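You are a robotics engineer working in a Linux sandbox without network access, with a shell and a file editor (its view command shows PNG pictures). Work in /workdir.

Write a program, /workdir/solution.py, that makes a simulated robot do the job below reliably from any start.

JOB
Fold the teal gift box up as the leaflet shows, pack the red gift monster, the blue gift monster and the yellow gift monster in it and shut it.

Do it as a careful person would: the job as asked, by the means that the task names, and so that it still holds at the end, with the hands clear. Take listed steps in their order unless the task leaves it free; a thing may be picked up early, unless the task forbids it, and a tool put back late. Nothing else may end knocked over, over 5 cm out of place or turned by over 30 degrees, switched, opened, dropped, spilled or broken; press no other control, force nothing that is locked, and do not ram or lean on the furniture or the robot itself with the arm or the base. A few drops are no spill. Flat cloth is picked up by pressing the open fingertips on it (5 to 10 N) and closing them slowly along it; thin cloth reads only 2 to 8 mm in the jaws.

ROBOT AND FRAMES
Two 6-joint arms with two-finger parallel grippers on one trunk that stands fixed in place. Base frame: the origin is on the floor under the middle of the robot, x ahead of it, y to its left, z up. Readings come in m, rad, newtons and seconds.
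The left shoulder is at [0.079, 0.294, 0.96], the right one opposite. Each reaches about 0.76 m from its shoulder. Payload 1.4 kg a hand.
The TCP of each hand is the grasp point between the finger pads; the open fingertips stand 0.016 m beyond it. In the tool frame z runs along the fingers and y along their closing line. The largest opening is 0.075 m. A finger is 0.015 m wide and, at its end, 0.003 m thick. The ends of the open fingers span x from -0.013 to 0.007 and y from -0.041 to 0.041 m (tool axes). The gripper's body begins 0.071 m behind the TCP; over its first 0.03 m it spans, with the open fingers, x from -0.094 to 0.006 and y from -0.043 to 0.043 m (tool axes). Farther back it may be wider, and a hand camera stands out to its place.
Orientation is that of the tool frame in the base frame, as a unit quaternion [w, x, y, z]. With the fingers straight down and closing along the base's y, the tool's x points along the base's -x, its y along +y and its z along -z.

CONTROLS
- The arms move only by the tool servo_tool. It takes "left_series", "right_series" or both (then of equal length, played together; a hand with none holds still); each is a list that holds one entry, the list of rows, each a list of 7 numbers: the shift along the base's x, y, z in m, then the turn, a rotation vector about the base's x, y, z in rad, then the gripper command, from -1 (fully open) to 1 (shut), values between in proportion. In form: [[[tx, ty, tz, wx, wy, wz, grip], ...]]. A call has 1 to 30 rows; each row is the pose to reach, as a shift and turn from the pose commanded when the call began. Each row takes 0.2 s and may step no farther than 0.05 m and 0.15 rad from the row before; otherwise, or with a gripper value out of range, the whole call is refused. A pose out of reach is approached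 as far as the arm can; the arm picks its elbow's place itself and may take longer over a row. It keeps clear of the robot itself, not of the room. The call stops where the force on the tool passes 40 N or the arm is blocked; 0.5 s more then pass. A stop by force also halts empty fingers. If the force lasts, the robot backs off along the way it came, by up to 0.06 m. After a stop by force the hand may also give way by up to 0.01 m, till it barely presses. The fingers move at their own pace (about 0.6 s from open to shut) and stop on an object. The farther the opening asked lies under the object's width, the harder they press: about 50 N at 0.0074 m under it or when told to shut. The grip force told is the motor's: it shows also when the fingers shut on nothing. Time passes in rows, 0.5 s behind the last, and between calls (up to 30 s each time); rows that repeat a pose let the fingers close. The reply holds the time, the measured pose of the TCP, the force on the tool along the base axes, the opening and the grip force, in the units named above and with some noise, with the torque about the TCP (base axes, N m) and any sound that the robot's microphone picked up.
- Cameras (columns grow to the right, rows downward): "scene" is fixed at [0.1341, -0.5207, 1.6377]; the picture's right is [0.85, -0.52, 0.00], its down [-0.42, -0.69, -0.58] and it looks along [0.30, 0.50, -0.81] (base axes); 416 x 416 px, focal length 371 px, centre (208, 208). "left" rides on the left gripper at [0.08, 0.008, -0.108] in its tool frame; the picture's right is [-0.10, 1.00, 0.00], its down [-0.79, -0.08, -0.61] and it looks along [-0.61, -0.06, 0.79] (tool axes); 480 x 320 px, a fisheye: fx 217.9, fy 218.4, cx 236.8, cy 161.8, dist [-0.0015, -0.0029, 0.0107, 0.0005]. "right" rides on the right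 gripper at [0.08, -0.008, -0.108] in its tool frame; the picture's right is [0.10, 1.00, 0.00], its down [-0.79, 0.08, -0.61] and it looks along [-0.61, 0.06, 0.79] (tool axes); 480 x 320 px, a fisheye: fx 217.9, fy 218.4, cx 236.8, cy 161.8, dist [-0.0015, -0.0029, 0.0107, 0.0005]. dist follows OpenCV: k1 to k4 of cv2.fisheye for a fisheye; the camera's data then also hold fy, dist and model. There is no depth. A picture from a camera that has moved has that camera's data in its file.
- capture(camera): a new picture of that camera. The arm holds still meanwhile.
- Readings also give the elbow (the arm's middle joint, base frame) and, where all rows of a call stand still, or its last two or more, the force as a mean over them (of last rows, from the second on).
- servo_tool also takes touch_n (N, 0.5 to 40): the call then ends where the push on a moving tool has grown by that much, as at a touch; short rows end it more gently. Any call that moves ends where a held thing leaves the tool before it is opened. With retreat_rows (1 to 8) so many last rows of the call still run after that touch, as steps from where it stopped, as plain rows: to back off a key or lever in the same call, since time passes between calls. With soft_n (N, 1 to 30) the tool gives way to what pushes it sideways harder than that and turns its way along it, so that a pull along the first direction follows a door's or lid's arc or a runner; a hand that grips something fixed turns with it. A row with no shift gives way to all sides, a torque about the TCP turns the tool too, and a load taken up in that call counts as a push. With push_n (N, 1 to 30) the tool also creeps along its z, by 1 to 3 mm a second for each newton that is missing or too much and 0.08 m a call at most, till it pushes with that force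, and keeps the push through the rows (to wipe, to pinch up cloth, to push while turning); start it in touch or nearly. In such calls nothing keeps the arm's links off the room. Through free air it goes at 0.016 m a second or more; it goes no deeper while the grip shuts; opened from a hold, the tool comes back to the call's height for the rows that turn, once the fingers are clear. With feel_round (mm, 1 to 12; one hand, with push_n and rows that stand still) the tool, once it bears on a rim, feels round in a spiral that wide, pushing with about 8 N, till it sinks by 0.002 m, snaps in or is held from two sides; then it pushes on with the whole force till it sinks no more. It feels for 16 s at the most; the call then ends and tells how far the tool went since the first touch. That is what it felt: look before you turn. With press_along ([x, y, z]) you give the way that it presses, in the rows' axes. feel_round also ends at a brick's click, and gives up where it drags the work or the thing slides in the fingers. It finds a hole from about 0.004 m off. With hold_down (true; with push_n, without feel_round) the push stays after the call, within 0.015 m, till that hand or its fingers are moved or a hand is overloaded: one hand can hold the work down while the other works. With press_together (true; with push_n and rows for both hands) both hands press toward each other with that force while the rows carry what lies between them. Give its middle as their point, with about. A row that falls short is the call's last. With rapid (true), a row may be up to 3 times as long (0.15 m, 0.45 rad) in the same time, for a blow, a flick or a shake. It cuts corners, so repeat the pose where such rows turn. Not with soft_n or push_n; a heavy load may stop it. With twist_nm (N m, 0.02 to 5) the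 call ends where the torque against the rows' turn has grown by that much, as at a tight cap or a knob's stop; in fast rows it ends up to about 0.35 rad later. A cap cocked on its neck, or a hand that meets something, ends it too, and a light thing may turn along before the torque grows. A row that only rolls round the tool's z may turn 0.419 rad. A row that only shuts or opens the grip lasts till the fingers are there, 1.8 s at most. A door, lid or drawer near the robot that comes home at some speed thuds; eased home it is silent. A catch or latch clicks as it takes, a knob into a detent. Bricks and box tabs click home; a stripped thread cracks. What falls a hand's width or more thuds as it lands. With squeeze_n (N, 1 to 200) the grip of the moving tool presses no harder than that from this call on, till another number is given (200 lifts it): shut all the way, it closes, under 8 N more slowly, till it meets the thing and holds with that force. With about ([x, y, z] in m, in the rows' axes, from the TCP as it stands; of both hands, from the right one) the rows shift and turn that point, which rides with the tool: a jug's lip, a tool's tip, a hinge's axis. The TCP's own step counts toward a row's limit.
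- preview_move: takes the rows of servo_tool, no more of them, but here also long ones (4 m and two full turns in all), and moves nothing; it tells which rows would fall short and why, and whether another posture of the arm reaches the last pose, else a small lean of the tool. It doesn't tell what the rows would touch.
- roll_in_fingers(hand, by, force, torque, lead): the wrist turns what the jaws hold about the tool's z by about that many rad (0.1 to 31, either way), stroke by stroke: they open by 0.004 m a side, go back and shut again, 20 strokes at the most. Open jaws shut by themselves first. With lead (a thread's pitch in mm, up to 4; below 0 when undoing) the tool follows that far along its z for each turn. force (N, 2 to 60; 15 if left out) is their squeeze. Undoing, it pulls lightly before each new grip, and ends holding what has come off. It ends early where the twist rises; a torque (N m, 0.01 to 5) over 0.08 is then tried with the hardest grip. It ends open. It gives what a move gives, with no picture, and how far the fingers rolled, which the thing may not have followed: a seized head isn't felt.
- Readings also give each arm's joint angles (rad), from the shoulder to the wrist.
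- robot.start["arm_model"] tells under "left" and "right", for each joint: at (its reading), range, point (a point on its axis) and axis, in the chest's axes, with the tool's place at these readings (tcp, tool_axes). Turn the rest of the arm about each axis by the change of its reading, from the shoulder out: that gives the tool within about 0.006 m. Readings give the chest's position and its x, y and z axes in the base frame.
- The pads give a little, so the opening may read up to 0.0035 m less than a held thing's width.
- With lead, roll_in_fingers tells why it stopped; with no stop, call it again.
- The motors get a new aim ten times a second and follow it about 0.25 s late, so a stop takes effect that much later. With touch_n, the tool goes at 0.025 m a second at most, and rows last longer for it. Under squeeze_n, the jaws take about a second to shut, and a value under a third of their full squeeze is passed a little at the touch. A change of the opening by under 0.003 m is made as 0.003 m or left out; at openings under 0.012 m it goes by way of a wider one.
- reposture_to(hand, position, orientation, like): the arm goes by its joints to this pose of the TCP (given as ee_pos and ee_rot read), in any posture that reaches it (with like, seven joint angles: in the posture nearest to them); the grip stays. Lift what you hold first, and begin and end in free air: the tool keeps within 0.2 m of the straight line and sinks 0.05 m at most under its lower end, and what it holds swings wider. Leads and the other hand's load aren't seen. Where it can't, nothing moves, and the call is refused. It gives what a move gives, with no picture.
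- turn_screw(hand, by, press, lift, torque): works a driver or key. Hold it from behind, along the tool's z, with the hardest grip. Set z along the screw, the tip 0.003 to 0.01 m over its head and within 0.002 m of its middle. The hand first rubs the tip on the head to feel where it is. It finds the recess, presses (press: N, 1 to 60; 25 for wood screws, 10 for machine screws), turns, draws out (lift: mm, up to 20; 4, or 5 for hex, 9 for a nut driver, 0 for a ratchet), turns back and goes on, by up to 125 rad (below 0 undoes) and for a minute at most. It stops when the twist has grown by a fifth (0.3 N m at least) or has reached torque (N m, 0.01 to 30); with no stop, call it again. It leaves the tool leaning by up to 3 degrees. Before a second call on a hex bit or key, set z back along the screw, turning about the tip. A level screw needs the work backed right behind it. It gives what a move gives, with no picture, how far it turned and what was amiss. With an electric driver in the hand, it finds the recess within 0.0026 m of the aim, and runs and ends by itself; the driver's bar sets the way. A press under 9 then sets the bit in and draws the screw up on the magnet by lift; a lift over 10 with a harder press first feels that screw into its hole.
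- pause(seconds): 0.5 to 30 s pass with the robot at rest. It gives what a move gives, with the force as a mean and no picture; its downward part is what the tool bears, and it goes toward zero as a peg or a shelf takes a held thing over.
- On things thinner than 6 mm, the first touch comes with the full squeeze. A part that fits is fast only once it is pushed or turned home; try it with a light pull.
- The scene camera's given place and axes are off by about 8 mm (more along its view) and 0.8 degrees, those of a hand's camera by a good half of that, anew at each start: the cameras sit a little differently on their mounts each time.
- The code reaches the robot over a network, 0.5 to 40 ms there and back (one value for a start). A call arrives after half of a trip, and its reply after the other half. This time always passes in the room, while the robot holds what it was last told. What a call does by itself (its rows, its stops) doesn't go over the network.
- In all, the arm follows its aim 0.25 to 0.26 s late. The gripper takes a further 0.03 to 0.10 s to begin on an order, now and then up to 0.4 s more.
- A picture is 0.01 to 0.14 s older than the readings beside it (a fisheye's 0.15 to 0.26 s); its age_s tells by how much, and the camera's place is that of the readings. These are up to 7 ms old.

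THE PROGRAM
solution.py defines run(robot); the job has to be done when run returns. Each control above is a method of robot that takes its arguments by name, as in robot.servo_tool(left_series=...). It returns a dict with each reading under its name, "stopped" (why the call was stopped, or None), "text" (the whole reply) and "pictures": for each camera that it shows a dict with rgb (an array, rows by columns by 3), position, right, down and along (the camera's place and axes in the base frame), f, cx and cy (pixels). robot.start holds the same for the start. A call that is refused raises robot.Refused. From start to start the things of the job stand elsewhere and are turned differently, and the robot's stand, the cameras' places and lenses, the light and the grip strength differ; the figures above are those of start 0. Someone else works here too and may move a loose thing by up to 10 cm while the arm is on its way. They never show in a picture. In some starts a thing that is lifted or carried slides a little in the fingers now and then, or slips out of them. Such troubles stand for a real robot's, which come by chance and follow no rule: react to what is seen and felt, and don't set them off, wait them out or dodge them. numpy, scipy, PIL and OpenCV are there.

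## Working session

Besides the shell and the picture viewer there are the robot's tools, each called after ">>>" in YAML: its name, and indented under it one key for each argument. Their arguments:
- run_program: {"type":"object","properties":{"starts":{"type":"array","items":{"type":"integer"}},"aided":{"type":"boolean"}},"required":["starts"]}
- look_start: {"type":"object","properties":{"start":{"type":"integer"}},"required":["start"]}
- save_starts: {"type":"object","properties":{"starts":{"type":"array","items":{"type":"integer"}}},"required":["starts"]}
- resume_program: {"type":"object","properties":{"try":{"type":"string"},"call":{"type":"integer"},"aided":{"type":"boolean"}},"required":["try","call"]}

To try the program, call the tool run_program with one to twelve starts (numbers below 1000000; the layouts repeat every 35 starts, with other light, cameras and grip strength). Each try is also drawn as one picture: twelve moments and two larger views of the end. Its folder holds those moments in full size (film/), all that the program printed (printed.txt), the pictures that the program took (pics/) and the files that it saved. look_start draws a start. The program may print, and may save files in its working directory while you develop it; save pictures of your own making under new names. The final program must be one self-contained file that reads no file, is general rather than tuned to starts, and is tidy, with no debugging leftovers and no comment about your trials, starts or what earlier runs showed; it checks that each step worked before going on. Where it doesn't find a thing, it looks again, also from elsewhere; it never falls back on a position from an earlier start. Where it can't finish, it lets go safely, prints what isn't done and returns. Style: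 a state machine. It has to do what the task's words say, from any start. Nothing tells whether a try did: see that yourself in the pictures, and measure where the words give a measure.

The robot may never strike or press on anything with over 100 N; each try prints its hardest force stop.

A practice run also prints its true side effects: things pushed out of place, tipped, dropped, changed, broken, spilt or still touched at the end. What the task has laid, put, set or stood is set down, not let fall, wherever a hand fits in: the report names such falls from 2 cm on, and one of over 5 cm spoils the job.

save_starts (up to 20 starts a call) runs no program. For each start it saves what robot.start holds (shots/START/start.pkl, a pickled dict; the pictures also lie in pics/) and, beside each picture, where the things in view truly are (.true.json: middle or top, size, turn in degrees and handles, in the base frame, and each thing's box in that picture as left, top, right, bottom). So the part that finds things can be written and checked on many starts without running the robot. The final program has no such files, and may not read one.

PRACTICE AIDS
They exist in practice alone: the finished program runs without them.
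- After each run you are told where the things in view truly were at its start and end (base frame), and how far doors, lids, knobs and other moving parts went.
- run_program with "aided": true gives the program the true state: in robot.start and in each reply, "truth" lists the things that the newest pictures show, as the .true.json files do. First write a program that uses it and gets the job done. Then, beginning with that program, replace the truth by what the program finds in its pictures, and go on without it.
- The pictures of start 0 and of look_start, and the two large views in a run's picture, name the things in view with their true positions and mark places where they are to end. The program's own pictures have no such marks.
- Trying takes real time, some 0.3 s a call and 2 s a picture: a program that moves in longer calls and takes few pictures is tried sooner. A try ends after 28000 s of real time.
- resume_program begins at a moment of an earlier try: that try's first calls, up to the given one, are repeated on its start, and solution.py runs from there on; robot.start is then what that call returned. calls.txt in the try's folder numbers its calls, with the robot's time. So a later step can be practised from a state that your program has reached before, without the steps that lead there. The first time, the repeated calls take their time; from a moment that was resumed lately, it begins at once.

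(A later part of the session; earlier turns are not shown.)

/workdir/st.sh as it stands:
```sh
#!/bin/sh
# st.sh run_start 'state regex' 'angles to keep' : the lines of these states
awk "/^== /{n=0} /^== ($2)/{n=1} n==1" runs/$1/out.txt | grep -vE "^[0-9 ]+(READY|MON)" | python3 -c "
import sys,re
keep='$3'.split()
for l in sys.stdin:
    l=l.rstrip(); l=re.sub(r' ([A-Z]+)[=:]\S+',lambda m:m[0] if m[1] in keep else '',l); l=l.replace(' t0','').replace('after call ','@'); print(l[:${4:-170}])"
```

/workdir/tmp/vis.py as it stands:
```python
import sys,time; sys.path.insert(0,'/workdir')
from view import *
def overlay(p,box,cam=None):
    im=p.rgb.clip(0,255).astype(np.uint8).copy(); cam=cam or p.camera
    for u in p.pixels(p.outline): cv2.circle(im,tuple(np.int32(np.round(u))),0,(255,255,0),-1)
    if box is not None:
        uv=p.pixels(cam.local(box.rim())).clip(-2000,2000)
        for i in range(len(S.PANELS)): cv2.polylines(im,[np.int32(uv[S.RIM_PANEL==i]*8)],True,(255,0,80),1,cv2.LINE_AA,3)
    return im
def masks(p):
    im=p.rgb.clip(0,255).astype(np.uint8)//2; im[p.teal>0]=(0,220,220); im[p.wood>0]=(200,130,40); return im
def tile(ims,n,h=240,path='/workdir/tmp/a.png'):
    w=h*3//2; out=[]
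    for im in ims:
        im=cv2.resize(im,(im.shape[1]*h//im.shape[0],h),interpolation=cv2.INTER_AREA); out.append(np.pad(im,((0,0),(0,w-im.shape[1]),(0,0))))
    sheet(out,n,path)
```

```bash
cd /workdir; for s in 117 137 133 112 124 140; do echo "# $s"; grep -E "LOOK|READY|^==" runs/103_start$s/out.txt | awk '/== front_wall/{n=1} /== (lid_flap|pack)/{n=0} n' | sed -E 's/\| box.*//; s/after call.*//; s/ +/ /g' | awk '/^==/{printf "\n%s", $0; next} {printf " | %s", $0}' | cut -c1-200; echo; done; ls tmp/*.py | tr '\n' ' '; cat tmp/rp.py
```

```text
# 117

== front_wall  | 206 READY [-10.2 11.2 1.8] 90457 179 LBE:95/89 RBE:97/92 |  | 227 LOOK [-8.8 11.3 1.9] 83547 0 LBE:95/89 RBE:97/92 
== drag  | 231 READY [-9.5 9.5 1.8] 40068 3 LBE:95/89 RBE:97/92 |  | 238 LOOK [-6.9 10.2 1.8] 116686 0 LBE:95/89 RBE:96/92 
== back_wall  | 242 READY [-6.1 9.8 1.9] 32144 24 LBE:95/89 RS:95/90 RBE:96/92 |  | 249 LOOK [-6.5 11. 2. ] 115900 0 LBE:95/89 
== drag  | 253 READY [-6.4 9.6 1.7] 38592 1 LBE:95/89 RS:95/90 RBE:96/90 |  | 262 LOOK [-7.7 8.8 1.5] 134959 1996 LS:96/92 LFE:94/90 LBE:100/89 RBE:100/90 
== raise_wings  | 266 READY [-7.9 8.9 1.2] 34422 100 LF:9/0 LS:96/92 LBE:100/89 RBE:100/90 |  | 273 LOOK [-8.5 9.4 1.2] 91168 1248 LF:7/0 LS:96/92 LBE:100/89 RBE:99/90 
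== raise_wings  | 277 READY [-8.6 8.6 1. ] 35003 25 LF:7/0 LS:96/92 LBE:100/89 RBE:99/90 |  | 284 LOOK [-8.6 8.9 1.2] 91267 1290 LF:6/0 LS:96/92 LBE:99/89 LLW:4/0 RBE:98/90 
== drag  | 288 READY [-9.7 8.9 1.5] 34931 386 LS:96/92 LBE:99/89 LLW:4/0 RBE:98/90 |  | 297 LOOK [-8.3 7.7 2.3] 134817 1965 LS:96/92 LBE:99/89 RBE:98/90 
== raise_wings  | 301 READY [-8.8 6.5 2.2] 35128 502 LF:5/0 LS:96/92 LBE:99/89 RBE:98/90 |  | 308 LOOK [-7.9 8.1 2. ] 92626 895 LF:5/0 LS:96/92 LBE:98/89 RBE:97/90 
== drag  | 312 READY [-8.7 7.1 2.1] 35107 457 LS:96/92 LBE:98/89 RBE:97/90 |  | 321 LOOK [-9.1 8.3 1.6] 133567 1956 WT:70/85 LS:96/92 LBE:99/89 RBE:98/90 
== raise_wings 
== END ('raise_wings',) 

# 137

== front_wall  | 264 READY [-0.4 -7.4 -1.4] 87323 12 LBE:94/89 RBE:100/92 |  | 283 LOOK [-2. -7. -1.2] 81451 0 LFE:94/90 LBE:94/89 RS:95/91 RBE:100/92 
== drag  | 287 READY [-2.2 -6.1 -1.3] 38286 0 LBE:94/89 RS:95/91 RBE:100/92 |  | 294 LOOK [-4.2 -6.8 -1.3] 114822 0 LBE:94/89 
== back_wall  | 298 READY [-4.6 -7.5 -1.3] 29454 42 LBE:94/89 RBE:98/92 |  | 305 LOOK [-3.7 -8.4 -0.7] 115742 0 LBE:94/89 
== drag  | 309 READY [-5.8 -8.8 -0.9] 35960 34 LBE:94/89 RS:95/91 RBE:98/90 |  | 318 LOOK [-1.7 -5.3 -1. ] 131648 1888 IW:108/96 LS:96/92 LBE:94/89 RS:95/91 RBE:99/90 
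== raise_wings  | 322 READY [-1.7 -6.7 -1.6] 30876 400 LF:30/1 LS:96/92 LBE:94/89 RS:95/91 RBE:99/90 |  | 329 LOOK [-2.4 -4.8 -1.5] 84705 1175 LF:29/1 LS:96/92 LBE:94/89 LLW:44/40 RS:95/91 RBE:100/90 
== press_wing left  | 333 READY [-2.1 -5. -1.2] 47303 1043 IW:108/96 LF:29/1 LS:96/92 LBE:94/89 RS:96/91 RBE:100/90 |  | 345 LOOK [-1.1 -4.8 -1.2] 123193 1688 WT:88/83 IW:106/96 LS:97/92 LBE:94/89 LLW
== drag  | 349 READY [-2.8 -5.5 -1. ] 32951 394 IW:103/96 LS:97/92 LBE:94/89 LLW:99/94 RBE:100/90 |  | 358 LOOK [-3. -5. -1.2] 122518 2246 WT:89/83 LS:97/91 LBE:100/89 LLW:98/94 RS:95/91 RBE:100/90 RL
== press_wing right  | 362 READY [-3.2 -6.8 -1.7] 42521 1096 WT:89/83 LF:28/1 LBE:100/89 RS:95/91 RBE:100/90 |  | 374 LOOK [-1. -5.8 -1.7] 125341 2701 WT:98/83 LS:97/91 LBE:99/89 RS:96/91 RBE:101/90 R
== press_wing right  | 378 READY [-2.2 -6. -1.9] 42196 1037 WT:98/83 LF:27/1 LS:96/91 LBE:99/89 RS:95/91 RBE:101/90 |  | 390 LOOK [-1.9 -6.1 -1.3] 125977 2629 WT:99/83 LS:96/91 LBE:100/89 LLW:100/94 R
== drag  | 394 READY [-1.6 -8.9 -1.6] 33511 31 WT:97/83 LS:96/91 LBE:100/89 LLW:100/94 RS:96/91 RBE:101/90 RLW:43/39 |  | 403 LOOK [ 0.4 -4. -1.1] 124480 2173 WT:99/83 IW:89/96 LS:96/91 LBE:100/89 LLW
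== press_wing right  | 407 READY [-1.1 -4.7 -1.7] 35778 2309 WT:99/83 IW:89/96 LF:30/1 LS:96/91 LBE:100/89 RS:95/91 RBE:101/90 |  | 416 LOOK [-0.2 -3.8 -1.1] 124382 2403 WT:98/83 IW:88/96 LS:96/91 LBE
== drag  | 420 READY [-1.7 -9. -0.9] 34017 489 WT:98/83 IW:89/96 LS:96/91 LBE:100/89 LLW:100/94 RS:97/91 RBE:101/90 |  | 427 LOOK [-2.2 -5.1 -1.2] 94947 1704 WT:98/83 IW:88/96 LS:97/91 LBE:99/89 LLW:9
== press_wing right 
== END ('press_wing', 'right') 

# 133

== front_wall  | 246 READY [ 3.7 -2.2 -1. ] 88540 123 LS:83/77 LBE:94/88 RBE:101/94 |  | 266 LOOK [ 6.2 -3. -0.6] 82985 45 LS:84/89 LBE:95/88 RBE:101/93 
== drag  | 270 READY [ 3.1 -4.4 -0.5] 39550 4 LBE:94/88 RBE:101/93 |  | 277 LOOK [ 5.5 -1.7 0.2] 115942 0 LBE:94/88 RBE:101/93 
== back_wall  | 281 READY [ 5.3 -3.5 0.2] 29215 22 LBE:94/88 RBE:100/93 |  | 288 LOOK [ 5.2 -2.7 -0.3] 115827 0 LBE:94/89 
== drag  | 292 READY [ 5. -4.5 -0.5] 36891 4 LBE:95/89 RS:95/91 RBE:100/92 |  | 301 LOOK [ 5.9 -2.8 -0.4] 144320 2018 LBE:95/89 RS:95/91 RBE:101/92 
== raise_wings  | 305 READY [ 5.1 -3.9 -0.4] 33612 469 LF:19/0 LBE:95/89 RBE:101/92 |  | 314 LOOK [ 5.9 -2.2 -0.5] 128571 3546 LF:15/0 LBE:95/89 LLW:49/44 RBE:101/92 RLW:48/43 
== press_wing left  | 318 READY [ 5.9 -2. -0.3] 41578 2264 LF:15/0 LBE:95/89 LLW:49/44 RS:95/91 RBE:101/92 |  | 327 LOOK [ 7.1 -2.5 -0.5] 134994 2855 WT:81/85 IW:108/95 LS:94/89 LBE:100/89 RBE:101/92 
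== press_wing left  | 331 READY [ 7.7 -3.4 -0.4] 39879 2144 WT:81/85 IW:108/95 LF:13/0 LS:94/89 LBE:100/89 RS:95/91 RBE:101/92 |  | 343 LOOK [ 8.2 -1.6 -1.3] 124351 3012 WT:70/85 IW:108/95 LS:94/89 LB
== press_wing right  | 347 READY [ 7.2 -2.6 -1.3] 35743 1907 WT:70/85 IW:108/95 LF:19/0 LS:93/89 LBE:100/89 RBE:110/92 |  | 356 LOOK [ 7.8 -2. -1.1] 134152 2424 WT:70/85 IW:108/95 LS:95/89 LBE:100/89 
== press_wing right  | 360 READY [ 3.5 -1.8 -0.8] 36007 2557 WT:70/85 LF:29/0 LS:94/89 LBE:100/89 LLW:100/96 RBE:100/92 |  | 372 LOOK [ 9.1 -1.3 -0.4] 120926 3301 WT:10/85 LF:29/0 LS:95/89 LBE:110/89 
== drag  | 376 READY [13.8 -2.2 -0.3] 32085 448 FW:78/89 WT:10/85 IW:110/95 LS:95/89 LBE:110/89 RS:96/91 RFE:80/90 RBE:101/92 |  | 383 LOOK [ 6.8 0.7 -0.8] 102569 107 FW:80/89 WT:10/84 IW:110/95 LF:26
== back_wall  | 387 READY [ 8.3 2.1 -1. ] 30980 83 FW:82/89 WT:11/84 IW:110/95 LBE:110/89 LLW:100/96 RBE:102/92 |  | 394 LOOK [ 6.6 0.1 -1.2] 101119 72 WT:11/84 IW:110/96 LID:-5/-0 LF:23/0 LBE:110/90 

# 112

== front_wall  | 232 READY [-16.7 -1.1 0.5] 86436 986 LS:96/92 LBE:94/90 RS:93/88 RBE:99/92 |  | 253 LOOK [-13. -2.7 0.4] 82588 0 LS:96/92 LBE:95/90 RS:93/89 RBE:99/92 
== drag  | 257 READY [-14.1 -7.3 0.2] 35662 102 LS:96/92 LBE:95/90 RS:96/89 RBE:98/92 |  | 264 LOOK [-13. -1.8 0.5] 98373 0 LS:96/92 LBE:95/90 RS:94/89 RBE:98/92 
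== drag  | 268 READY [-15.4 -0.6 0.6] 26890 451 LS:96/92 LBE:95/90 RS:93/89 RBE:98/92 |  | 275 LOOK [-14. -2.4 0.1] 116182 0 LS:96/92 LBE:95/90 RBE:98/92 
== back_wall  | 279 READY [-14.2 -2. -0.1] 29591 25 LS:96/92 LBE:95/90 RS:93/89 RBE:97/92 |  | 286 LOOK [-12.8 -3.2 -0. ] 117881 0 LS:96/92 LBE:95/90 
== drag  | 290 READY [-9.9 -3.8 0. ] 36100 60 LS:96/92 LBE:95/90 RS:94/89 RBE:97/90 |  | 297 LOOK [-15. -2.4 -0. ] 101049 0 LS:96/92 LBE:95/90 RS:95/89 RBE:97/90 
== raise_wings  | 301 READY [-15. -3.4 -0.8] 33099 525 LS:96/92 LBE:95/90 RS:95/89 RBE:97/90 |  | 308 LOOK [-14.1 -2.2 -0. ] 82729 0 LS:96/92 LBE:95/90 RS:94/89 RBE:97/90 
== press_wing left  | 312 READY [-13.4 -2. 0.2] 39431 347 LS:96/92 LBE:95/90 RS:94/89 RBE:97/90 |  | 322 LOOK [-12.4 -2. 0.2] 83802 0 LS:96/92 LBE:95/90 LLW:67/63 RS:93/89 RBE:98/90 
== press_wing left  | 326 READY [-13.2 -1.4 0.5] 42866 333 LS:96/92 LBE:95/90 LLW:68/63 RS:94/89 RBE:98/90 |  | 336 LOOK [-13. -2.8 -0.4] 84161 0 LS:96/92 LBE:95/90 LLW:67/63 RS:94/89 RBE:98/90 
== drag  | 340 READY [-13.7 -6.5 0.7] 32390 70 LS:96/92 LBE:95/90 RS:97/89 RBE:98/90 |  | 347 LOOK [-13.5 -2.7 -0.5] 95349 0 LS:96/92 LBE:95/90 LLW:67/63 RS:95/89 RBE:98/90 
== press_wing left  | 351 READY [-14.3 -3.3 -0.4] 46461 895 LS:96/92 LBE:95/90 RS:94/89 RBE:98/90 RLW:49/44 |  | 361 LOOK [-13.3 -3.8 -0.2] 83332 0 LS:96/92 LBE:96/90 RS:94/89 RBE:98/90 
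== drag  | 365 READY [-14.4 -6.7 0.1] 32081 61 LS:96/92 LBE:96/90 RS:97/89 RBE:98/90 |  | 372 LOOK [-13.3 -3.2 0.2] 93946 5 LS:96/92 LBE:96/90 RS:95/89 RBE:98/90 RLW:49/44 
== press_wing right  | 376 READY [-13.5 -3.1 -0.1] 40071 233 LS:96/92 LBE:96/90 RS:94/89 RBE:99/90 RLW:49/44 |  | 386 LOOK [-13.6 -2.3 -0. ] 79803 0 LS:96/92 LBE:96/90 RS:94/89 RBE:98/90 RLW:68/64 
== press_wing right  | 390 READY [-13.4 -2.6 -0.1] 41823 139 LS:96/92 LBE:96/90 RS:93/89 RBE:99/90 RLW:68/64 |  | 400 LOOK [-15.1 -2.5 -0.2] 78491 2 LS:96/92 LBE:96/90 LLW:100/96 RS:93/89 RBE:98/90 
== drag  | 404 READY [-16.6 -2.4 0.3] 34614 276 LS:96/92 LBE:96/90 RS:93/89 RBE:98/90 |  | 412 LOOK [-12.9 -2.2 0. ] 110005 0 LS:96/92 LBE:96/90 LLW:100/96 
== back_wall  | 416 READY [-13.3 -1.2 -0.1] 29107 22 LS:96/92 LBE:96/90 RS:94/90 RBE:98/90 |  | 423 LOOK [-13.2 -2.1 -0.1] 104385 131 LS:96/92 LBE:96/90 LLW:100/96 RLW:99/94 

# 124

== front_wall  | 237 READY [ 3. -9.9 -1. ] 88444 326 LS:97/92 LBE:95/88 RBE:99/92 |  | 256 LOOK [ 5. -9. -1.3] 81474 0 WT:89/82 LS:97/91 LBE:95/88 RBE:99/92 
== drag  | 260 READY [ 2.7 -11.6 -1.5] 39914 0 WT:89/82 LBE:95/88 RBE:99/92 |  | 270 LOOK [ 3. -8. -1.] 115438 0 WT:89/82 LS:95/91 LBE:95/88 RBE:99/91 
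== back_wall  | 274 READY [ 4.1 -10.4 -0.7] 30167 67 WT:89/82 LS:95/91 LBE:95/88 RS:94/90 RBE:98/91 |  | 281 LOOK [ 2.8 -8.5 -0.5] 117500 0 WT:89/82 LS:95/91 LBE:95/89 
== drag  | 285 READY [ 2.9 -10.3 -0.6] 37936 11 WT:89/82 LBE:95/89 RS:95/90 RBE:98/90 |  | 294 LOOK [ 3.1 -6.7 -1.6] 143580 2175 WT:90/82 LBE:100/89 RBE:98/90 
== raise_wings  | 298 READY [ 3.6 -9.7 -2.6] 30581 956 WT:90/82 LF:10/0 LBE:100/89 RBE:98/90 |  | 305 LOOK [ 3.9 -8. -1.1] 83178 367 WT:90/82 LF:7/0 LS:97/91 LBE:99/89 RBE:98/90 
== press_wing left  | 309 READY [ 4.6 -7.3 -0.9] 47067 1260 WT:90/82 LF:7/0 LS:97/91 LBE:99/89 LLW:45/40 RBE:98/90 |  | 321 LOOK [ 4.5 -7.2 -1.8] 130887 2110 WT:89/82 LS:99/91 LBE:99/89 LLW:70/94 RBE:
== press_wing left  | 325 READY [ 5.8 -6.6 -1.6] 48893 771 WT:89/82 LS:99/91 LBE:99/89 LLW:70/94 RBE:99/90 |  | 335 LOOK [ 2.6 -7.6 -1.6] 84365 0 WT:89/82 LS:99/91 LBE:99/89 LLW:106/100 RBE:99/90 
== press_wing right  | 339 READY [ 3.6 -8.6 -2. ] 41254 306 WT:89/82 LS:97/91 LBE:99/89 LLW:106/100 RBE:99/90 |  | 349 LOOK [ 4.1 -7.7 -1.2] 80228 9 WT:89/82 LS:98/91 LBE:99/89 LLW:106/100 RBE:99/90 
== press_wing right  | 353 READY [ 4.5 -8.7 -1.9] 42400 287 WT:89/82 LBE:99/89 LLW:106/100 RBE:99/90 |  | 363 LOOK [ 2.9 -7.1 -1.3] 78653 387 WT:89/82 LS:97/91 LBE:99/89 LLW:107/100 RS:95/90 RBE:99/90
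== drag  | 367 READY [ 2.1 -8.7 -1.2] 35192 1 WT:89/82 LBE:99/89 RS:94/90 RBE:99/90 |  | 374 LOOK [ 3.6 -8.8 -0.7] 108386 0 WT:89/82 LBE:99/89 LLW:107/100 RBE:99/90 
== back_wall  | 378 READY [ 3.6 -11.3 -0.4] 28857 12 WT:89/82 LBE:99/89 LLW:107/100 RS:94/90 RBE:99/90 |  | 385 LOOK [ 3.8 -9.3 -0.4] 104099 0 WT:89/82 LBE:99/89 LLW:107/100 RBE:99/90 

# 140

== front_wall  | 272 READY [2.2 8.8 0.6] 87701 115 LS:99/92 LBE:96/89 RS:96/92 RBE:102/92 |  | 294 LOOK [5.1 8.5 0.9] 80707 0 LS:99/92 LBE:96/89 RS:96/92 RBE:102/92 
== drag  | 298 READY [2.9 4.6 1.1] 36907 52 LS:99/92 LBE:96/89 RS:98/92 RBE:101/92 |  | 305 LOOK [4.8 8.7 1.7] 97303 11 LS:100/92 LBE:96/89 RS:96/92 RBE:101/92 
== drag  | 309 READY [3.8 9.4 1.7] 26801 458 LS:100/92 LBE:96/89 RS:96/92 RBE:101/92 |  | 316 LOOK [3.9 9.5 1.2] 113756 3 LS:100/92 LBE:96/89 RBE:101/92 
== back_wall  | 320 READY [3.3 8.1 1.3] 27432 2 LS:100/92 LBE:96/89 RS:97/92 RBE:100/92 |  | 327 LOOK [4. 9.3 1. ] 116360 0 LS:100/92 LBE:96/89 
== drag  | 331 READY [1.4 6.4 0.4] 35919 28 LS:99/92 LBE:96/89 RS:97/92 RBE:100/91 |  | 338 LOOK [4.1 7.5 1.4] 100740 0 LS:99/92 LBE:96/89 RS:97/91 RBE:101/91 
== raise_wings  | 342 READY [1.5 6.9 0.8] 30151 565 LS:99/92 LBE:96/89 RS:97/91 RBE:101/91 |  | 349 LOOK [3.7 7.2 0.5] 83080 0 LS:98/92 LBE:96/89 RS:95/91 RBE:101/91 
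== press_wing left  | 353 READY [4.5 6.8 0.4] 37193 139 LS:98/92 LBE:96/89 RBE:101/91 |  | 363 LOOK [2.1 7.5 0.9] 83214 0 LS:98/92 LBE:96/89 LLW:101/95 RBE:101/91 
== press_wing right  | 367 READY [2.5 7.3 1. ] 35687 75 LS:96/92 LBE:96/89 LLW:100/95 RBE:101/91 |  | 377 LOOK [3.5 7.6 1. ] 79832 2 LS:96/91 LBE:96/89 LLW:101/95 RBE:101/91 RLW:99/95 
== drag  | 381 READY [1.2 8.4 1.1] 33827 18 LS:98/91 LBE:96/89 RBE:101/91 RLW:99/95 |  | 389 LOOK [5. 9.2 1.4] 105492 0 LS:98/91 LBE:96/89 LLW:101/95 RLW:100/95 
== back_wall  | 393 READY [4.3 7.9 1.4] 27903 3 LS:98/91 LBE:96/89 RS:96/91 RBE:101/91 |  | 400 LOOK [4.5 8.2 1.1] 103403 0 LS:98/91 LBE:96/89 LLW:101/95 RLW:101/95 

tmp/a.py tmp/at.py tmp/cal.py tmp/chain.py tmp/ck.py tmp/cw.py tmp/cw2.py tmp/cw3.py tmp/cw4.py tmp/e1.py tmp/e2.py tmp/e3.py tmp/e4.py tmp/e5.py tmp/e6.py tmp/e_job_052.py tmp/e_job_053.py tmp/e_job_058.py tmp/e_job_iwfirst.py tmp/ear.py tmp/ff.py tmp/final.py tmp/finger.py tmp/fit0.py tmp/fric.py tmp/fs.py tmp/ft.py tmp/fw.py tmp/hand.py tmp/jt.py tmp/kin.py tmp/lag.py tmp/last.py tmp/layouts.py tmp/lead.py tmp/lead2.py tmp/lead3.py tmp/lf.py tmp/lk.py tmp/ls.py tmp/mb.py tmp/md.py tmp/mo.py tmp/mom.py tmp/mont.py tmp/mp.py tmp/mt.py tmp/my.py tmp/outline.py tmp/p.py tmp/pk.py tmp/ps.py tmp/q.py tmp/rb.py tmp/re31.py tmp/reach.py tmp/rp.py tmp/self.py tmp/sh1.py tmp/sol_old.py tmp/sv.py tmp/sy.py tmp/t.py tmp/t1.py tmp/t2.py tmp/t3.py tmp/t4.py tmp/tab.py tmp/tr.py tmp/trunk.py tmp/trunk2.py tmp/trunk3.py tmp/tw.py tmp/v.py tmp/vis.py tmp/w2.py tmp/w3.py tmp/why.py tmp/wm.py tmp/x.py """Load a run's checkpoint."""
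from vis import *
import glob
def ck(run,n=-1):
    f=sorted(glob.glob(f'/workdir/runs/{run}/ck_*.pkl'),key=lambda f:int(f.split('ck_')[1].split('_')[0]))[n]
    return S.load_obj(f)[0]
def logof(run): return pickle.load(open(f'/workdir/runs/{run}/log.pkl','rb'))
```

```bash
cd /workdir; cat tmp/lk.py tmp/vis.py; cat src/d_sight.py
```

```text
"""Overlay the looks of a run: lk.py run:n [run:n...]"""
from rp import *
import functools
logof=functools.lru_cache(2)(logof)
def looks_of(run): return pickle.load(open(f'/workdir/runs/{run}/looks.pkl','rb'))
RIG=S.Rig(type('R',(),dict(start=pickle.load(open('/workdir/shots/0/start.pkl','rb')))))
def hands_of(e):
    out=[]
    for a in RIG.arms:
        a.read(e['r']); a.offset=e['arms'][a.name]['offset'] if e['arms'] else np.zeros(6); out+=[a.pose()(p) for p in S.hand_parts(a.opening)[1:]]
    return out
def pics_at(run,n):
    L=logof(run); k=[l for l in looks_of(run) if l['n']==n and l['cams']][-1]; out=[]
    caps=[[e for e in L if e['call']=='capture' and e['n']<=n and c[0] in e['pics']][-1] for c in k['cams']]
    for e,(name,R,p) in zip(caps,k['cams']):
        P=S.Picture(e['pics'][name]); P.camera=S.Frame(R,p); P.sort(hands_of(e)); P.name=name; out.append(P)
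    return k,out,caps[-1]['truth']
def mkbox(t): return S.Box(*t[0],t[1])
if __name__=='__main__':
    ims=[]
    for a in sys.argv[1:]:
        run,n=a.split(':'); k,ps,_=pics_at(run,int(n))
        for p in ps:
            m=masks(p); m[p.clear==0]//=3; ims+=[overlay(p,mkbox(k['box'])),m]
    tile(ims,4,220)
import sys,time; sys.path.insert(0,'/workdir')
from view import *
def overlay(p,box,cam=None):
    im=p.rgb.clip(0,255).astype(np.uint8).copy(); cam=cam or p.camera
    for u in p.pixels(p.outline): cv2.circle(im,tuple(np.int32(np.round(u))),0,(255,255,0),-1)
    if box is not None:
        uv=p.pixels(cam.local(box.rim())).clip(-2000,2000)
        for i in range(len(S.PANELS)): cv2.polylines(im,[np.int32(uv[S.RIM_PANEL==i]*8)],True,(255,0,80),1,cv2.LINE_AA,3)
    return im
def masks(p):
    im=p.rgb.clip(0,255).astype(np.uint8)//2; im[p.teal>0]=(0,220,220); im[p.wood>0]=(200,130,40); return im
def tile(ims,n,h=240,path='/workdir/tmp/a.png'):
    w=h*3//2; out=[]
    for im in ims:
        im=cv2.resize(im,(im.shape[1]*h//im.shape[0],h),interpolation=cv2.INTER_AREA); out.append(np.pad(im,((0,0),(0,w-im.shape[1]),(0,0))))
    sheet(out,n,path)


# ---------------------------------------------------------------- seeing the box

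WOOD = np.array([173.0, 144, 106])    # the table's colour in white light
COLOURS = "red", "blue", "yellow"
MONSTER = 20    # how high a monster's middle lies


def disc(radius):
    return cv2.getStructuringElement(cv2.MORPH_ELLIPSE, (2 * radius + 1,) * 2)


def joined(mask, seeds):
    """The blobs of a mask that hold a seed."""
    _, blobs = cv2.connectedComponents(mask)
    return np.isin(blobs, blobs[(mask & seeds) > 0])


def at_pixels(image, uv):
    """The image's values at these pixels; zero outside."""
    u, v = np.moveaxis(np.rint(uv).astype(int), -1, 0)
    inside = (u >= 0) & (v >= 0) & (u < image.shape[1]) & (v < image.shape[0])
    return image[v * inside, u * inside] * inside


class Picture:
    """A picture with its lens and camera frame, sorted into teal card, bare table and the rest."""

    def __init__(self, data):
        self.given = self.camera = Frame(expr(logr(np.array([data["right"], data["down"], data["along"]]).T)), np.array(data["position"]) * 1000)
        self.focal, self.centre = np.array([data["f"], data.get("fy", data["f"])]), np.array([data["cx"], data["cy"]]) - 0.5
        self.lens = np.r_[data["dist"][::-1], 1] if "dist" in data else None
        self.rgb = cv2.GaussianBlur(np.float32(data["rgb"]), (0, 0), 0.7)

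    def sort(self, hands):
        """Sorts the pixels; `hands` holds points on each part of the hands, which may look like the table."""
        hidden = np.zeros(self.rgb.shape[:2], np.uint8)
        for part in map(self.camera.local, hands):
            if part[:, 2].min() > 10:
                cv2.fillPoly(hidden, [cv2.convexHull(np.int32(self.pixels(part)))], 1)
        r, g, b = np.moveaxis(self.rgb, -1, 0)
        teal = (g - r > 6 + 0.13 * g) & (b - g < 0.55 * (g - r)) & (b - r > 0.4 * (g - r))
        wood = (r - b > 8 + 0.16 * r) & (b > 0.25 * r) & (g > 0.58 * r) | (r > 240) & (r - b > 10)
        self.teal = cv2.morphologyEx(np.uint8(teal), cv2.MORPH_OPEN, disc(1))
        self.clear = (1 - cv2.dilate(hidden, disc(4))) & (cv2.blur(r + g + b, (15, 15)) > 25)
        self.wood = self.clear & wood
        self.evidence = np.int8(self.teal) - np.int8(self.wood)
        self.find_outline((g + b) / 2 - r)

    def bare(self):
        """The table's pixels, without those of white things in warm light."""
        r, _, b = np.moveaxis(self.rgb, -1, 0)
        warmth = (r - b) / (r + 1)
        usual = np.median(np.r_[warmth[(self.wood > 0) & (r < 245)], 0.3])
        return (self.wood > 0) & np.where(r < 245, warmth > 0.7 * usual, r - b > 30)

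    def pixels(self, local):
        """Where points given in the camera's frame are in the picture."""
        across, depth = local[..., :2], local[..., 2]
        if self.lens is None:
            return self.centre + self.focal * across / depth.clip(1e-3)[..., None]
        off = norm(across) + 1e-9
        angle = np.arctan2(off, depth).clip(0, 1.5)
        return self.centre + self.focal * across * (angle * np.polyval(self.lens, angle ** 2) / off)[..., None]

    def rays(self, uv):
        across = (uv - self.centre) / self.focal
        off = norm(across) + 1e-9
        angle = np.arctan(off) if self.lens is None else off
        for _ in range(0 if self.lens is None else 6):
            angle = off / np.polyval(self.lens, angle ** 2)
        return np.concatenate([across * (np.sin(angle) / off)[..., None], np.cos(angle)[..., None]], -1)

    def project(self, points):
        return self.pixels(self.camera.local(points))

    def find_outline(self, tealness):
        """The rays along the border between card and table, with their outward normals."""
        solid = cv2.morphologyEx(self.teal, cv2.MORPH_CLOSE, disc(2))
        uv = np.argwhere(solid > cv2.erode(solid, disc(1)))[::2, ::-1].astype(float)
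        smooth = cv2.GaussianBlur(tealness, (0, 0), 1.2)
        out = -unit(np.stack([at_pixels(slope, uv) for slope in np.gradient(smooth)[::-1]], -1))
        keep = (at_pixels(self.wood, uv + 4 * out) & at_pixels(self.teal, uv - 2 * out)) > at_pixels(self.teal, uv + 8 * out)
        uv, out = uv[keep], out[keep]
        steps = np.arange(-2.5, 3.1, 0.5)
        profile = map_coordinates(tealness, (uv[:, None] + steps[:, None] * out[:, None]).T[::-1], order=1, mode="nearest").T
        fall = -np.diff(profile)
        fall = (fall - 0.4 * fall.max(1, keepdims=True)).clip(0) + 1e-6
        uv = uv + out * (fall @ (steps[1:] - 0.25) / fall.sum(1))[:, None]
        self.outline = self.rays(uv)
        self.outward = unit(self.rays(uv + out) - self.outline)

    def wedge_point(self, near):
        """The ray to the top of a wedge that shows about there against a plain ground, in a list; else an empty list."""
        u, v = corner = np.rint(self.pixels(near)).astype(int) - 9
        window = cv2.resize(self.rgb[v:v + 19, u:u + 19], None, fx=4, fy=4)
        ground, wedge = np.median(window[:8], (0, 1)), np.median(window[-8:, 28:48], (0, 1))
        share = (window - ground) @ (wedge - ground) / (norm(wedge - ground) ** 2 + 1)
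        if norm(wedge - ground) < 50 or np.abs(share[:12]).max() > 0.3 or np.abs(share[:40, [0, -1]]).max() > 0.3:
            return []
        uv = np.argwhere(share > 0.5)[:, ::-1]
        top = uv[:, 1].min()
        return [self.rays(corner + (np.array([uv[uv[:, 1] < top + 8, 0].mean(), top]) - 1.5) / 4)]

    def monster(self, colour, table):
        """The middle of the monster of this colour, if it shows whole on the table; else None."""
        balance = np.median(np.vstack([self.rgb[(self.wood > 0) & (self.rgb[..., 0] < 245)], WOOD]), 0)
        r, g, b = np.moveaxis(self.rgb * WOOD / WOOD[0] * balance[0] / balance, -1, 0)
        tinted = {"red": (r > 1.7 * g + 8) & (b > 0.6 * g), "blue": (b > 1.45 * r + 8) & (b > 1.25 * g), "yellow": (b < 0.54 * g - 4) & (g > 0.5 * r)}
        pure = g - b > 0.44 * r if colour == "yellow" else tinted[colour]    # orange is not yellow
        uv = self.project(CELLS + (0, 0, MONSTER))
        cells = np.uint8(at_pixels(cv2.morphologyEx(np.uint8(tinted[colour]), cv2.MORPH_OPEN, disc(1)), uv) * table.holds(CELLS))
        blobs, found = cells * cv2.connectedComponents(cv2.morphologyEx(cells, cv2.MORPH_CLOSE, disc(4)))[1], []
        for blob in np.unique(blobs)[1:]:
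            hull = cv2.moments(cv2.convexHull(np.float32(CELLS[blobs == blob, :2])))
            middle = np.array([hull["m10"], hull["m01"], (TABLE + MONSTER) * hull["m00"]]) / (hull["m00"] + 1e-6)
            around = middle + [(32 * cos(a), 32 * sin(a), 0) for a in range(0, 360, 30)]
            if 600 < hull["m00"] < 3600 and at_pixels(pure, uv[blobs == blob]).mean() > 0.5 and at_pixels(self.clear, self.project(around)).all():
                found.append((hull["m00"], *middle))
        return np.array(max(found)[1:]) if found else None

    def drawn(self, local):
        """The mask of a box whose rim points are given in the camera's frame."""
        mask, uv = np.zeros_like(self.teal), np.int32(self.pixels(local).clip(-2000, 2000) * 8)
        for i in range(len(PANELS)):
            cv2.fillPoly(mask, [uv[RIM_PANEL == i]], 1, shift=3)
        return mask

    def agreement(self, rim, camera=None):
        """The number of teal pixels that a box with this rim covers, less the table pixels that it covers."""
        return int((self.evidence * self.drawn((camera or self.camera).local(rim))).sum())

    def misfit(self, rim, camera):
        """The areas, in square millimetres, where the picture bears this box out and where it contradicts it."""
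        mask = self.drawn(camera.local(rim))
        wide = cv2.dilate(mask, disc(2))
        wrong = (joined(self.teal, mask) > wide).sum() + (cv2.erode(mask, disc(2)) & joined(self.wood, 1 - wide)).sum()
        return np.array([(mask & self.teal).sum(), wrong]) * (norm(camera.p - rim.mean(0)) / self.focal[0]) ** 2

    def matches(self, camera, rim, along, normal, scale):
        """Pairs of a rim point on the box's silhouette and an outline ray. Gives the rim points' numbers, by how many
        pixels they stand out, how that grows as they shift, and weights."""
        local, f = camera.local(rim), self.focal[0]
        far, along, normal = norm(local), along @ camera.R, normal @ camera.R
        out = unit(np.cross(local, along))
        out *= np.sign(dot(out, np.cross(along, normal)))[:, None]
        uv = self.pixels(local + out * np.maximum(5, 2.5 * far / f)[:, None])
        free = np.flatnonzero((at_pixels(1 - self.drawn(local), uv) > 0) & (local[:, 2] > 0.2 * far))
        if len(free) < 5 or len(self.outline) < 5:
            return np.zeros(0, int), np.zeros(0), np.zeros((0, 3)), np.zeros(0)
        ray, stiff = local / far[:, None], 6 + 2 * scale
        model, seen = np.c_[f * ray[free], stiff * out[free]], np.c_[f * self.outline, stiff * self.outward]
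        i, j = free[cKDTree(model).query(seen)[1]], np.arange(len(seen))
        if scale > 2:
            shown = at_pixels(self.evidence, uv[free]) != 0
            i, j = np.r_[i, free[shown]], np.r_[j, cKDTree(seen).query(model[shown])[1]]
        apart = f * (ray[i] - self.outline[j])
        beyond = dot(apart, out[i]) + MID * np.abs(dot(out[i], normal[i])) * f / far[i]
        aside = (norm(apart - dot(apart, out[i])[:, None] * out[i]) - 3 * f / far[i]).clip(0)
        weight = (dot(out[i], self.outward[j]) > 0.75) / (1 + (beyond ** 2 + aside ** 2) / (2 * scale) ** 2) ** 2
        return i, beyond, out[i] * (f / far[i])[:, None], weight


def fit_box(box, pictures, slack, shake, scales=(10, 7, 5, 3.5, 2.5, 1.7, 1.2, 0.9, 0.7, 0.7)):
    """Moves and bends the box till its silhouette lies on the pictures' outlines. `slack` is how far its place and
    angles, and `shake` how far the cameras (mm, degrees) may be off. Gives the box, and for each picture the camera's
    frame and how firmly the outline sets that."""
    n = 3 + len(CREASES)
    prior = 1 / np.r_[slack, np.tile(np.repeat([shake[0], np.radians(shake[1])], 3), len(pictures))] ** 2
    first, x = np.r_[box.place, [box.angles[name] for name in CREASES]], np.zeros(len(prior))
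    for scale in scales:
        rim, axes, (pivots, hinges) = box.rim(), box.rim_axes(), box.hinges()
        H, pull, firmness = np.diag(prior), prior * x, []
        for k, picture in enumerate(pictures):
            own = slice(n + 6 * k, n + 6 * k + 6)
            camera = picture.camera.nudged(x[own])
            i, beyond, slope, weight = picture.matches(camera, rim, *axes, scale)
            J, world = np.zeros((len(i), len(x))), slope @ camera.R.T
            J[:, :2], J[:, 2] = world[:, :2], np.radians(np.cross(rim[i] - box.frame.p, world)[:, 2])
            J[:, 3:n] = np.radians(dot(np.cross(rim[i, None] - pivots, world[:, None]), hinges)) * MOVED_BY[RIM_PANEL[i]]
            J[:, own] = -np.c_[slope, np.cross(camera.local(rim[i]), slope)]
            weighted = J.T * weight / (1.5 + scale) ** 2
            H, pull = H + weighted @ J, pull + weighted @ beyond
            firmness.append(weighted[own] @ J[:, own])
        x -= np.linalg.solve(H, pull)
        box = Box(*(first + x[:n])[:3], dict(zip(CREASES, (first + x[:n])[3:])))
    return box, [picture.camera.nudged(twist) for picture, twist in zip(pictures, x[n:].reshape(-1, 6))], firmness


def search_box(box, pictures, reach, turn):
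    """A few unlike places, within `reach` and `turn` of the box's own, where much of it falls on teal and little on bare table."""
    points = box.frame.local(box.rim())
    middles = np.array([points[RIM_PANEL == i].mean(0) for i in range(len(PANELS))])[RIM_PANEL]
    points = (points + 6 * unit(middles - points))[::9]
    steps = np.arange(-reach, reach + 1, 12)
    shifts = np.stack(np.meshgrid(steps, steps, [0]), -1).reshape(-1, 3)
    found, best = [], []
    for yaw in box.place[2] + np.arange(-turn, turn + 1, 7.5):
        placed = on_table(*box.place[:2], yaw)(points) + shifts[:, None]
        score = sum(at_pixels(picture.evidence, picture.project(placed)).sum(1) for picture in pictures)
        found.append((score.max(), *(box.place + shifts[score.argmax()])[:2], yaw))
    for _, *place in sorted(found, reverse=True):
        if all(abs(wrap(place[2] - other.place[2])) > 25 for other in best):
            best.append(box.moved(place))
    return best[:3]
```

```bash
cd /workdir/tmp; python3 lk.py 103_start133:314 103_start133:318 103_start137:329 103_start137:362 2>&1 | tail -3
```

```text
(no output)
```

View /workdir/tmp/a.png

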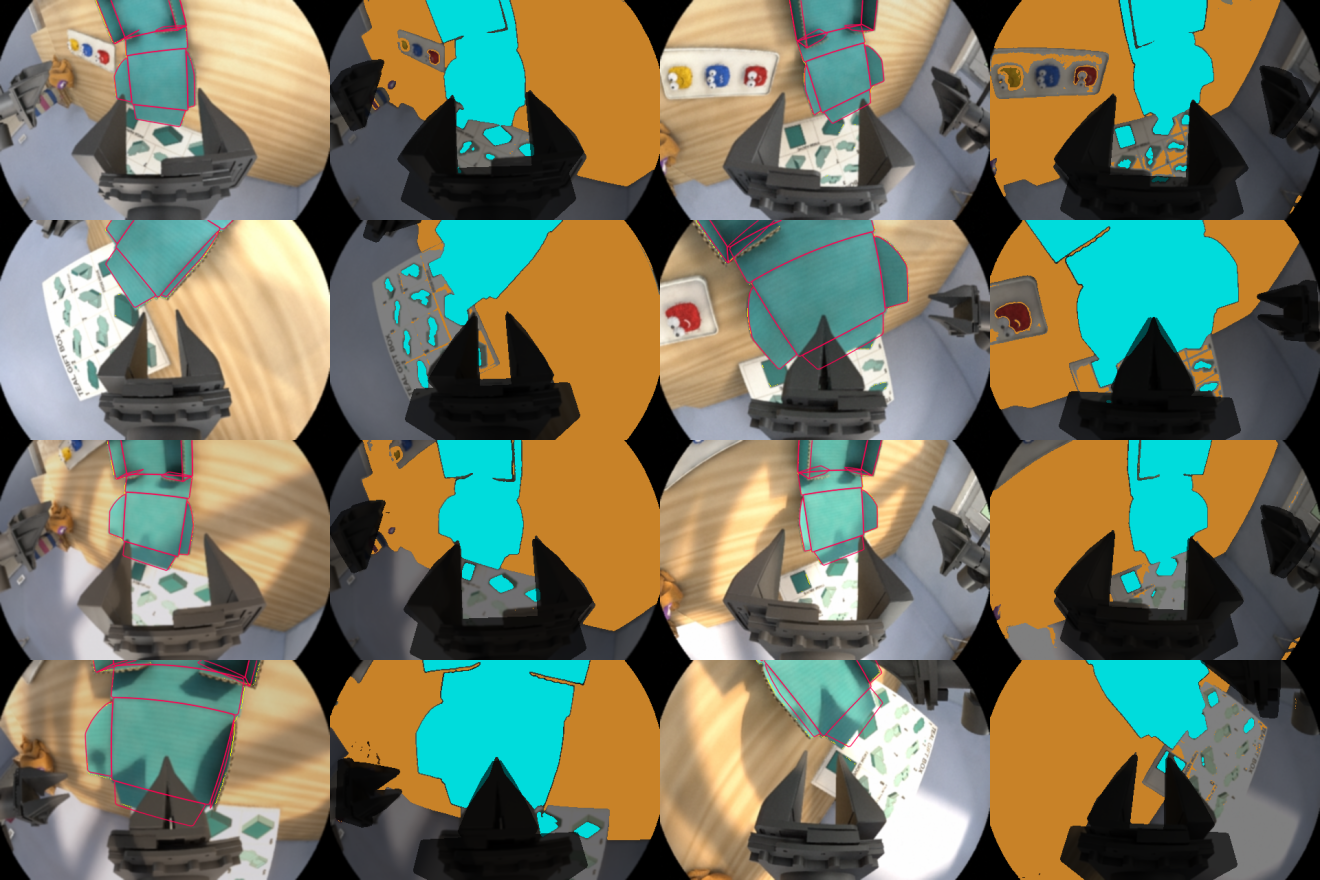

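```bash
cd /workdir; for s in 112 124 140 145; do echo "# $s"; ./st.sh 103_start$s "press_wing" "LLW RLW" 150 | grep -v LOOK | sed -E 's/ t=.*//; s/g[0-9.]+ \|//'; done | cut -c1-110; ./st.sh 103_start123 "turn_ear right back|fold_ear right back" "RS RBE" 150 | sed -E 's/ t=.*//' | head -50
```

```text
# 112
== press_wing left @308
313 rocked: R tip(30 180 1) err(0 -5 0) F(-1 1 -9)  box [391 130 774] -88 t26 LLW=42 RLW=44
314 ready: L tip(-106 202 29) err(2 -6 -7) F(-0 1 0)  box [391 130 774] -88 t26 LLW=42 RLW=44
315 135: L tip(-71 201 28) err(-19 -7 -6) F(10 3 -9)  box [392 131 774] -88 t26 LLW=113 RLW=44
316 top: L tip(-71 201 23) err(-29 -7 9) F(10 6 -18)  box [392 131 774] -88 t26 LLW=114 RLW=44
== press_wing left @322
327 rocked: R tip(28 182 1) err(-2 -2 -0) F(-1 1 -10)  box [394 131 773] -88 t25 LLW=63 RLW=44
328 ready: L tip(-97 203 38) err(-0 -5 -7) F(0 1 -0)  box [394 131 773] -88 t25 LLW=63 RLW=44
329 135: L tip(-74 201 28) err(-22 -7 -6) F(11 4 -9)  box [394 131 773] -88 t25 LLW=100 RLW=44
330 top: L tip(-75 202 24) err(-32 -6 9) F(11 7 -18)  box [394 131 773] -88 t25 LLW=101 RLW=44
== press_wing left @347
352 rocked: R tip(31 182 1) err(1 -3 -1) F(-1 1 -9)  box [397  81 773] -89 t25 LLW=63 RLW=44
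353 ready: L tip(-100 204 51) err(-5 -3 6) F(2 2 -3)  box [397  81 773] -89 t25 LLW=64 RLW=44
354 135: L tip(-38 203 23) err(12 -4 -11) F(0 -2 -2)  box [397  81 773] -89 t25 LLW=171 RLW=44
355 top: L tip(-40 204 18) err(1 -3 3) F(1 1 -12)  box [397  81 773] -89 t25 LLW=172 RLW=44
== press_wing right @372
377 rocked: L tip(-18 179 5) err(0 -5 3) F(0 1 -10)  box [394 128 773] -90 t25 LLW=96 RLW=44
378 ready: R tip(108 200 28) err(2 -7 -9) F(-0 0 0)  box [394 128 773] -90 t25 LLW=96 RLW=44
379 135: R tip(66 203 24) err(15 -3 -11) F(-8 2 -8)  box [394 128 773] -90 t25 LLW=96 RLW=114
380 top: R tip(66 205 18) err(24 -1 3) F(-9 4 -14)  box [394 128 773] -90 t26 LLW=96 RLW=117
== press_wing right @386
391 rocked: L tip(-17 178 6) err(1 -7 4) F(1 1 -10)  box [395 128 774] -90 t26 LLW=96 RLW=64
392 ready: R tip(99 199 34) err(3 -7 -12) F(-0 0 0)  box [395 128 774] -90 t26 LLW=96 RLW=64
393 135: R tip(55 200 21) err(3 -6 -14) F(-4 -1 -4)  box [395 128 774] -90 t26 LLW=96 RLW=152
394 top: R tip(55 202 9) err(13 -5 -5) F(-4 2 -10)  box [395 128 774] -90 t26 LLW=96 RLW=172
# 124
== press_wing left @305
310 rocked: R tip(26 181 2) err(-4 -3 2) F(-3 3 -14)  box [331 134 774] -77 t26 LLW=40 RLW=43
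311 ready: L tip(-106 201 29) err(1 -6 -6) F(-0 1 -0)  box [331 134 774] -77 t26 LLW=40 RLW=43
312 135: L tip(-58 198 23) err(-8 -8 -11) F(6 1 -5)  box [331 134 774] -77 t26 LLW=158 RLW=43
313 top: L tip(-59 199 16) err(-17 -8 2) F(7 2 -16)  box [331 134 774] -77 t26 LLW=172 RLW=43
== press_wing left @321
326 rocked: R tip(25 184 3) err(-4 -1 3) F(-1 1 -10)  box [332 134 773] -77 t25 LLW=94 RLW=43
327 ready: L tip(-95 197 39) err(-1 -9 -7) F(0 0 -0)  box [332 134 773] -77 t25 LLW=94 RLW=43
328 135: L tip(-49 200 23) err(2 -7 -11) F(3 0 -3)  box [332 134 773] -77 t25 LLW=167 RLW=43
329 top: L tip(-50 199 17) err(-9 -7 3) F(5 2 -14)  box [332 134 773] -77 t25 LLW=172 RLW=43
== press_wing right @335
340 rocked: L tip(-19 179 7) err(-1 -5 6) F(1 2 -12)  box [331 134 772] -77 t24 LLW=100 RLW=43
341 ready: R tip(109 200 27) err(2 -6 -9) F(-1 1 -0)  box [331 134 772] -77 t24 LLW=100 RLW=43
342 135: R tip(66 202 25) err(15 -4 -9) F(-9 2 -8)  box [331 134 772] -77 t24 LLW=100 RLW=110
343 top: R tip(65 204 21) err(23 -3 7) F(-10 6 -14)  box [331 134 772] -77 t24 LLW=100 RLW=113
== press_wing right @349
354 rocked: L tip(-19 179 7) err(-1 -6 5) F(1 2 -11)  box [332 134 772] -77 t25 LLW=100 RLW=61
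355 ready: R tip(100 201 32) err(1 -5 -12) F(-0 1 0)  box [332 134 772] -77 t25 LLW=100 RLW=61
356 135: R tip(49 202 23) err(-2 -4 -12) F(-4 -0 -5)  box [332 134 772] -77 t25 LLW=100 RLW=160
357 top: R tip(49 203 14) err(7 -4 -1) F(-4 3 -10)  box [332 134 772] -77 t25 LLW=100 RLW=172
# 140
== press_wing left @349
354 rocked: R tip(31 182 5) err(1 -2 1) F(-0 0 -7)  box [384 163 774] -92 t26 LLW=39 RLW=44
355 ready: L tip(-111 204 33) err(-1 -5 -2) F(1 1 -0)  box [384 163 774] -92 t26 LLW=40 RLW=44
356 135: L tip(-56 204 24) err(-3 -5 -11) F(4 -1 -3)  box [384 163 774] -92 t26 LLW=165 RLW=44
357 top: L tip(-53 202 16) err(-10 -7 1) F(4 2 -13)  box [384 163 775] -92 t26 LLW=172 RLW=44
== press_wing right @363
368 rocked: L tip(-20 179 4) err(-2 -5 1) F(1 1 -9)  box [385 164 774] -92 t26 LLW=95 RLW=44
369 ready: R tip(107 201 31) err(-1 -6 -6) F(0 0 0)  box [385 164 774] -92 t26 LLW=95 RLW=44
370 135: R tip(51 203 20) err(-1 -5 -15) F(-2 -2 -4)  box [385 164 774] -92 t26 LLW=95 RLW=168
371 top: R tip(52 204 15) err(9 -3 -0) F(-5 3 -12)  box [385 164 774] -92 t26 LLW=95 RLW=172
# 145
== press_wing left @310
315 rocked: R tip(31 178 2) err(1 -7 -0) F(-1 2 -10)  box [356 125 774] -92 t26 LLW=43 RLW=44
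316 ready: L tip(-107 203 33) err(-1 -4 -3) F(1 1 -0)  box [356 125 774] -92 t26 LLW=43 RLW=44
317 135: L tip(-53 201 23) err(-3 -6 -11) F(4 -0 -4)  box [356 125 774] -92 t26 LLW=159 RLW=44
318 top: L tip(-53 201 13) err(-11 -6 -1) F(4 2 -13)  box [356 125 774] -92 t26 LLW=172 RLW=44
== press_wing right @324
329 rocked: L tip(-18 179 5) err(-0 -6 2) F(0 1 -9)  box [357 125 773] -92 t26 LLW=94 RLW=44
330 ready: R tip(110 202 28) err(3 -4 -9) F(-1 1 -1)  box [357 125 773] -92 t26 LLW=94 RLW=44
331 135: R tip(50 205 25) err(-1 -2 -10) F(-3 -1 -5)  box [357 125 773] -92 t26 LLW=94 RLW=156
332 top: R tip(49 205 13) err(7 -2 -2) F(-3 1 -12)  box [357 125 774] -92 t26 LLW=94 RLW=172
== fold_ear right back @191
   ODD 196 stopped in row 5 (right hand): the force on the tool passed its limit at 40 N (the readings are from after the stop); the commanded pose is
   HALT 196 the move was cut short (stopped in row 5 (right hand): the force on the tool passed its limit at 40 N (the readings are from after the sto
205 LOOK [ 22.8 -16.1  -2. ] 90316 0 | box [432 234 741] -83 RS=91 RBE=-34
== fold_ear right back @205
211 beside: R tip(153 105 22) err(1 -5 1) F(3 -3 5) g30.4 | box [433 232 741] -82 RS=91 RBE=-34
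212 begun: R tip(82 98 21) err(-4 -12 -4) F(-2 1 -2) g56.4 | box [433 232 741] -82 RS=92 RBE=4
213 swept: R tip(93 54 19) err(2 -12 -8) F(-2 2 -3) g56.3 | box [433 232 741] -82 RS=92 RBE=4
214 pinched: R tip(103 46 24) err(1 -5 -9) F(1 -1 2) g2.9 | box [433 232 741] -83 RS=67 RBE=4
220 LOOK [ 25.  -16.3  -2.1] 83778 0 | box [433 231 742] -83 RS=92 RBE=4
== fold_ear right back @232
239 beside: R tip(118 104 15) err(1 -5 -6) F(1 -1 2) g29.6 | box [400 161 741] -60 RS=92 RBE=4
240 begun: R tip(76 108 30) err(-10 -2 4) F(0 -0 -1) g56.6 | box [400 161 741] -60 RS=87 RBE=57
241 swept: R tip(86 54 19) err(-4 -11 -8) F(-0 1 -1) g55.9 | box [400 161 741] -60 RS=88 RBE=18
242 pinched: R tip(106 45 28) err(4 -6 -5) F(-0 -0 1) g2.0 | box [400 160 741] -60 RS=67 RBE=18
248 LOOK [ 19.2 -14.3  -2.4] 91563 0 | box [400 160 741] -60 RS=92 RBE=18
== fold_ear right back @259
```

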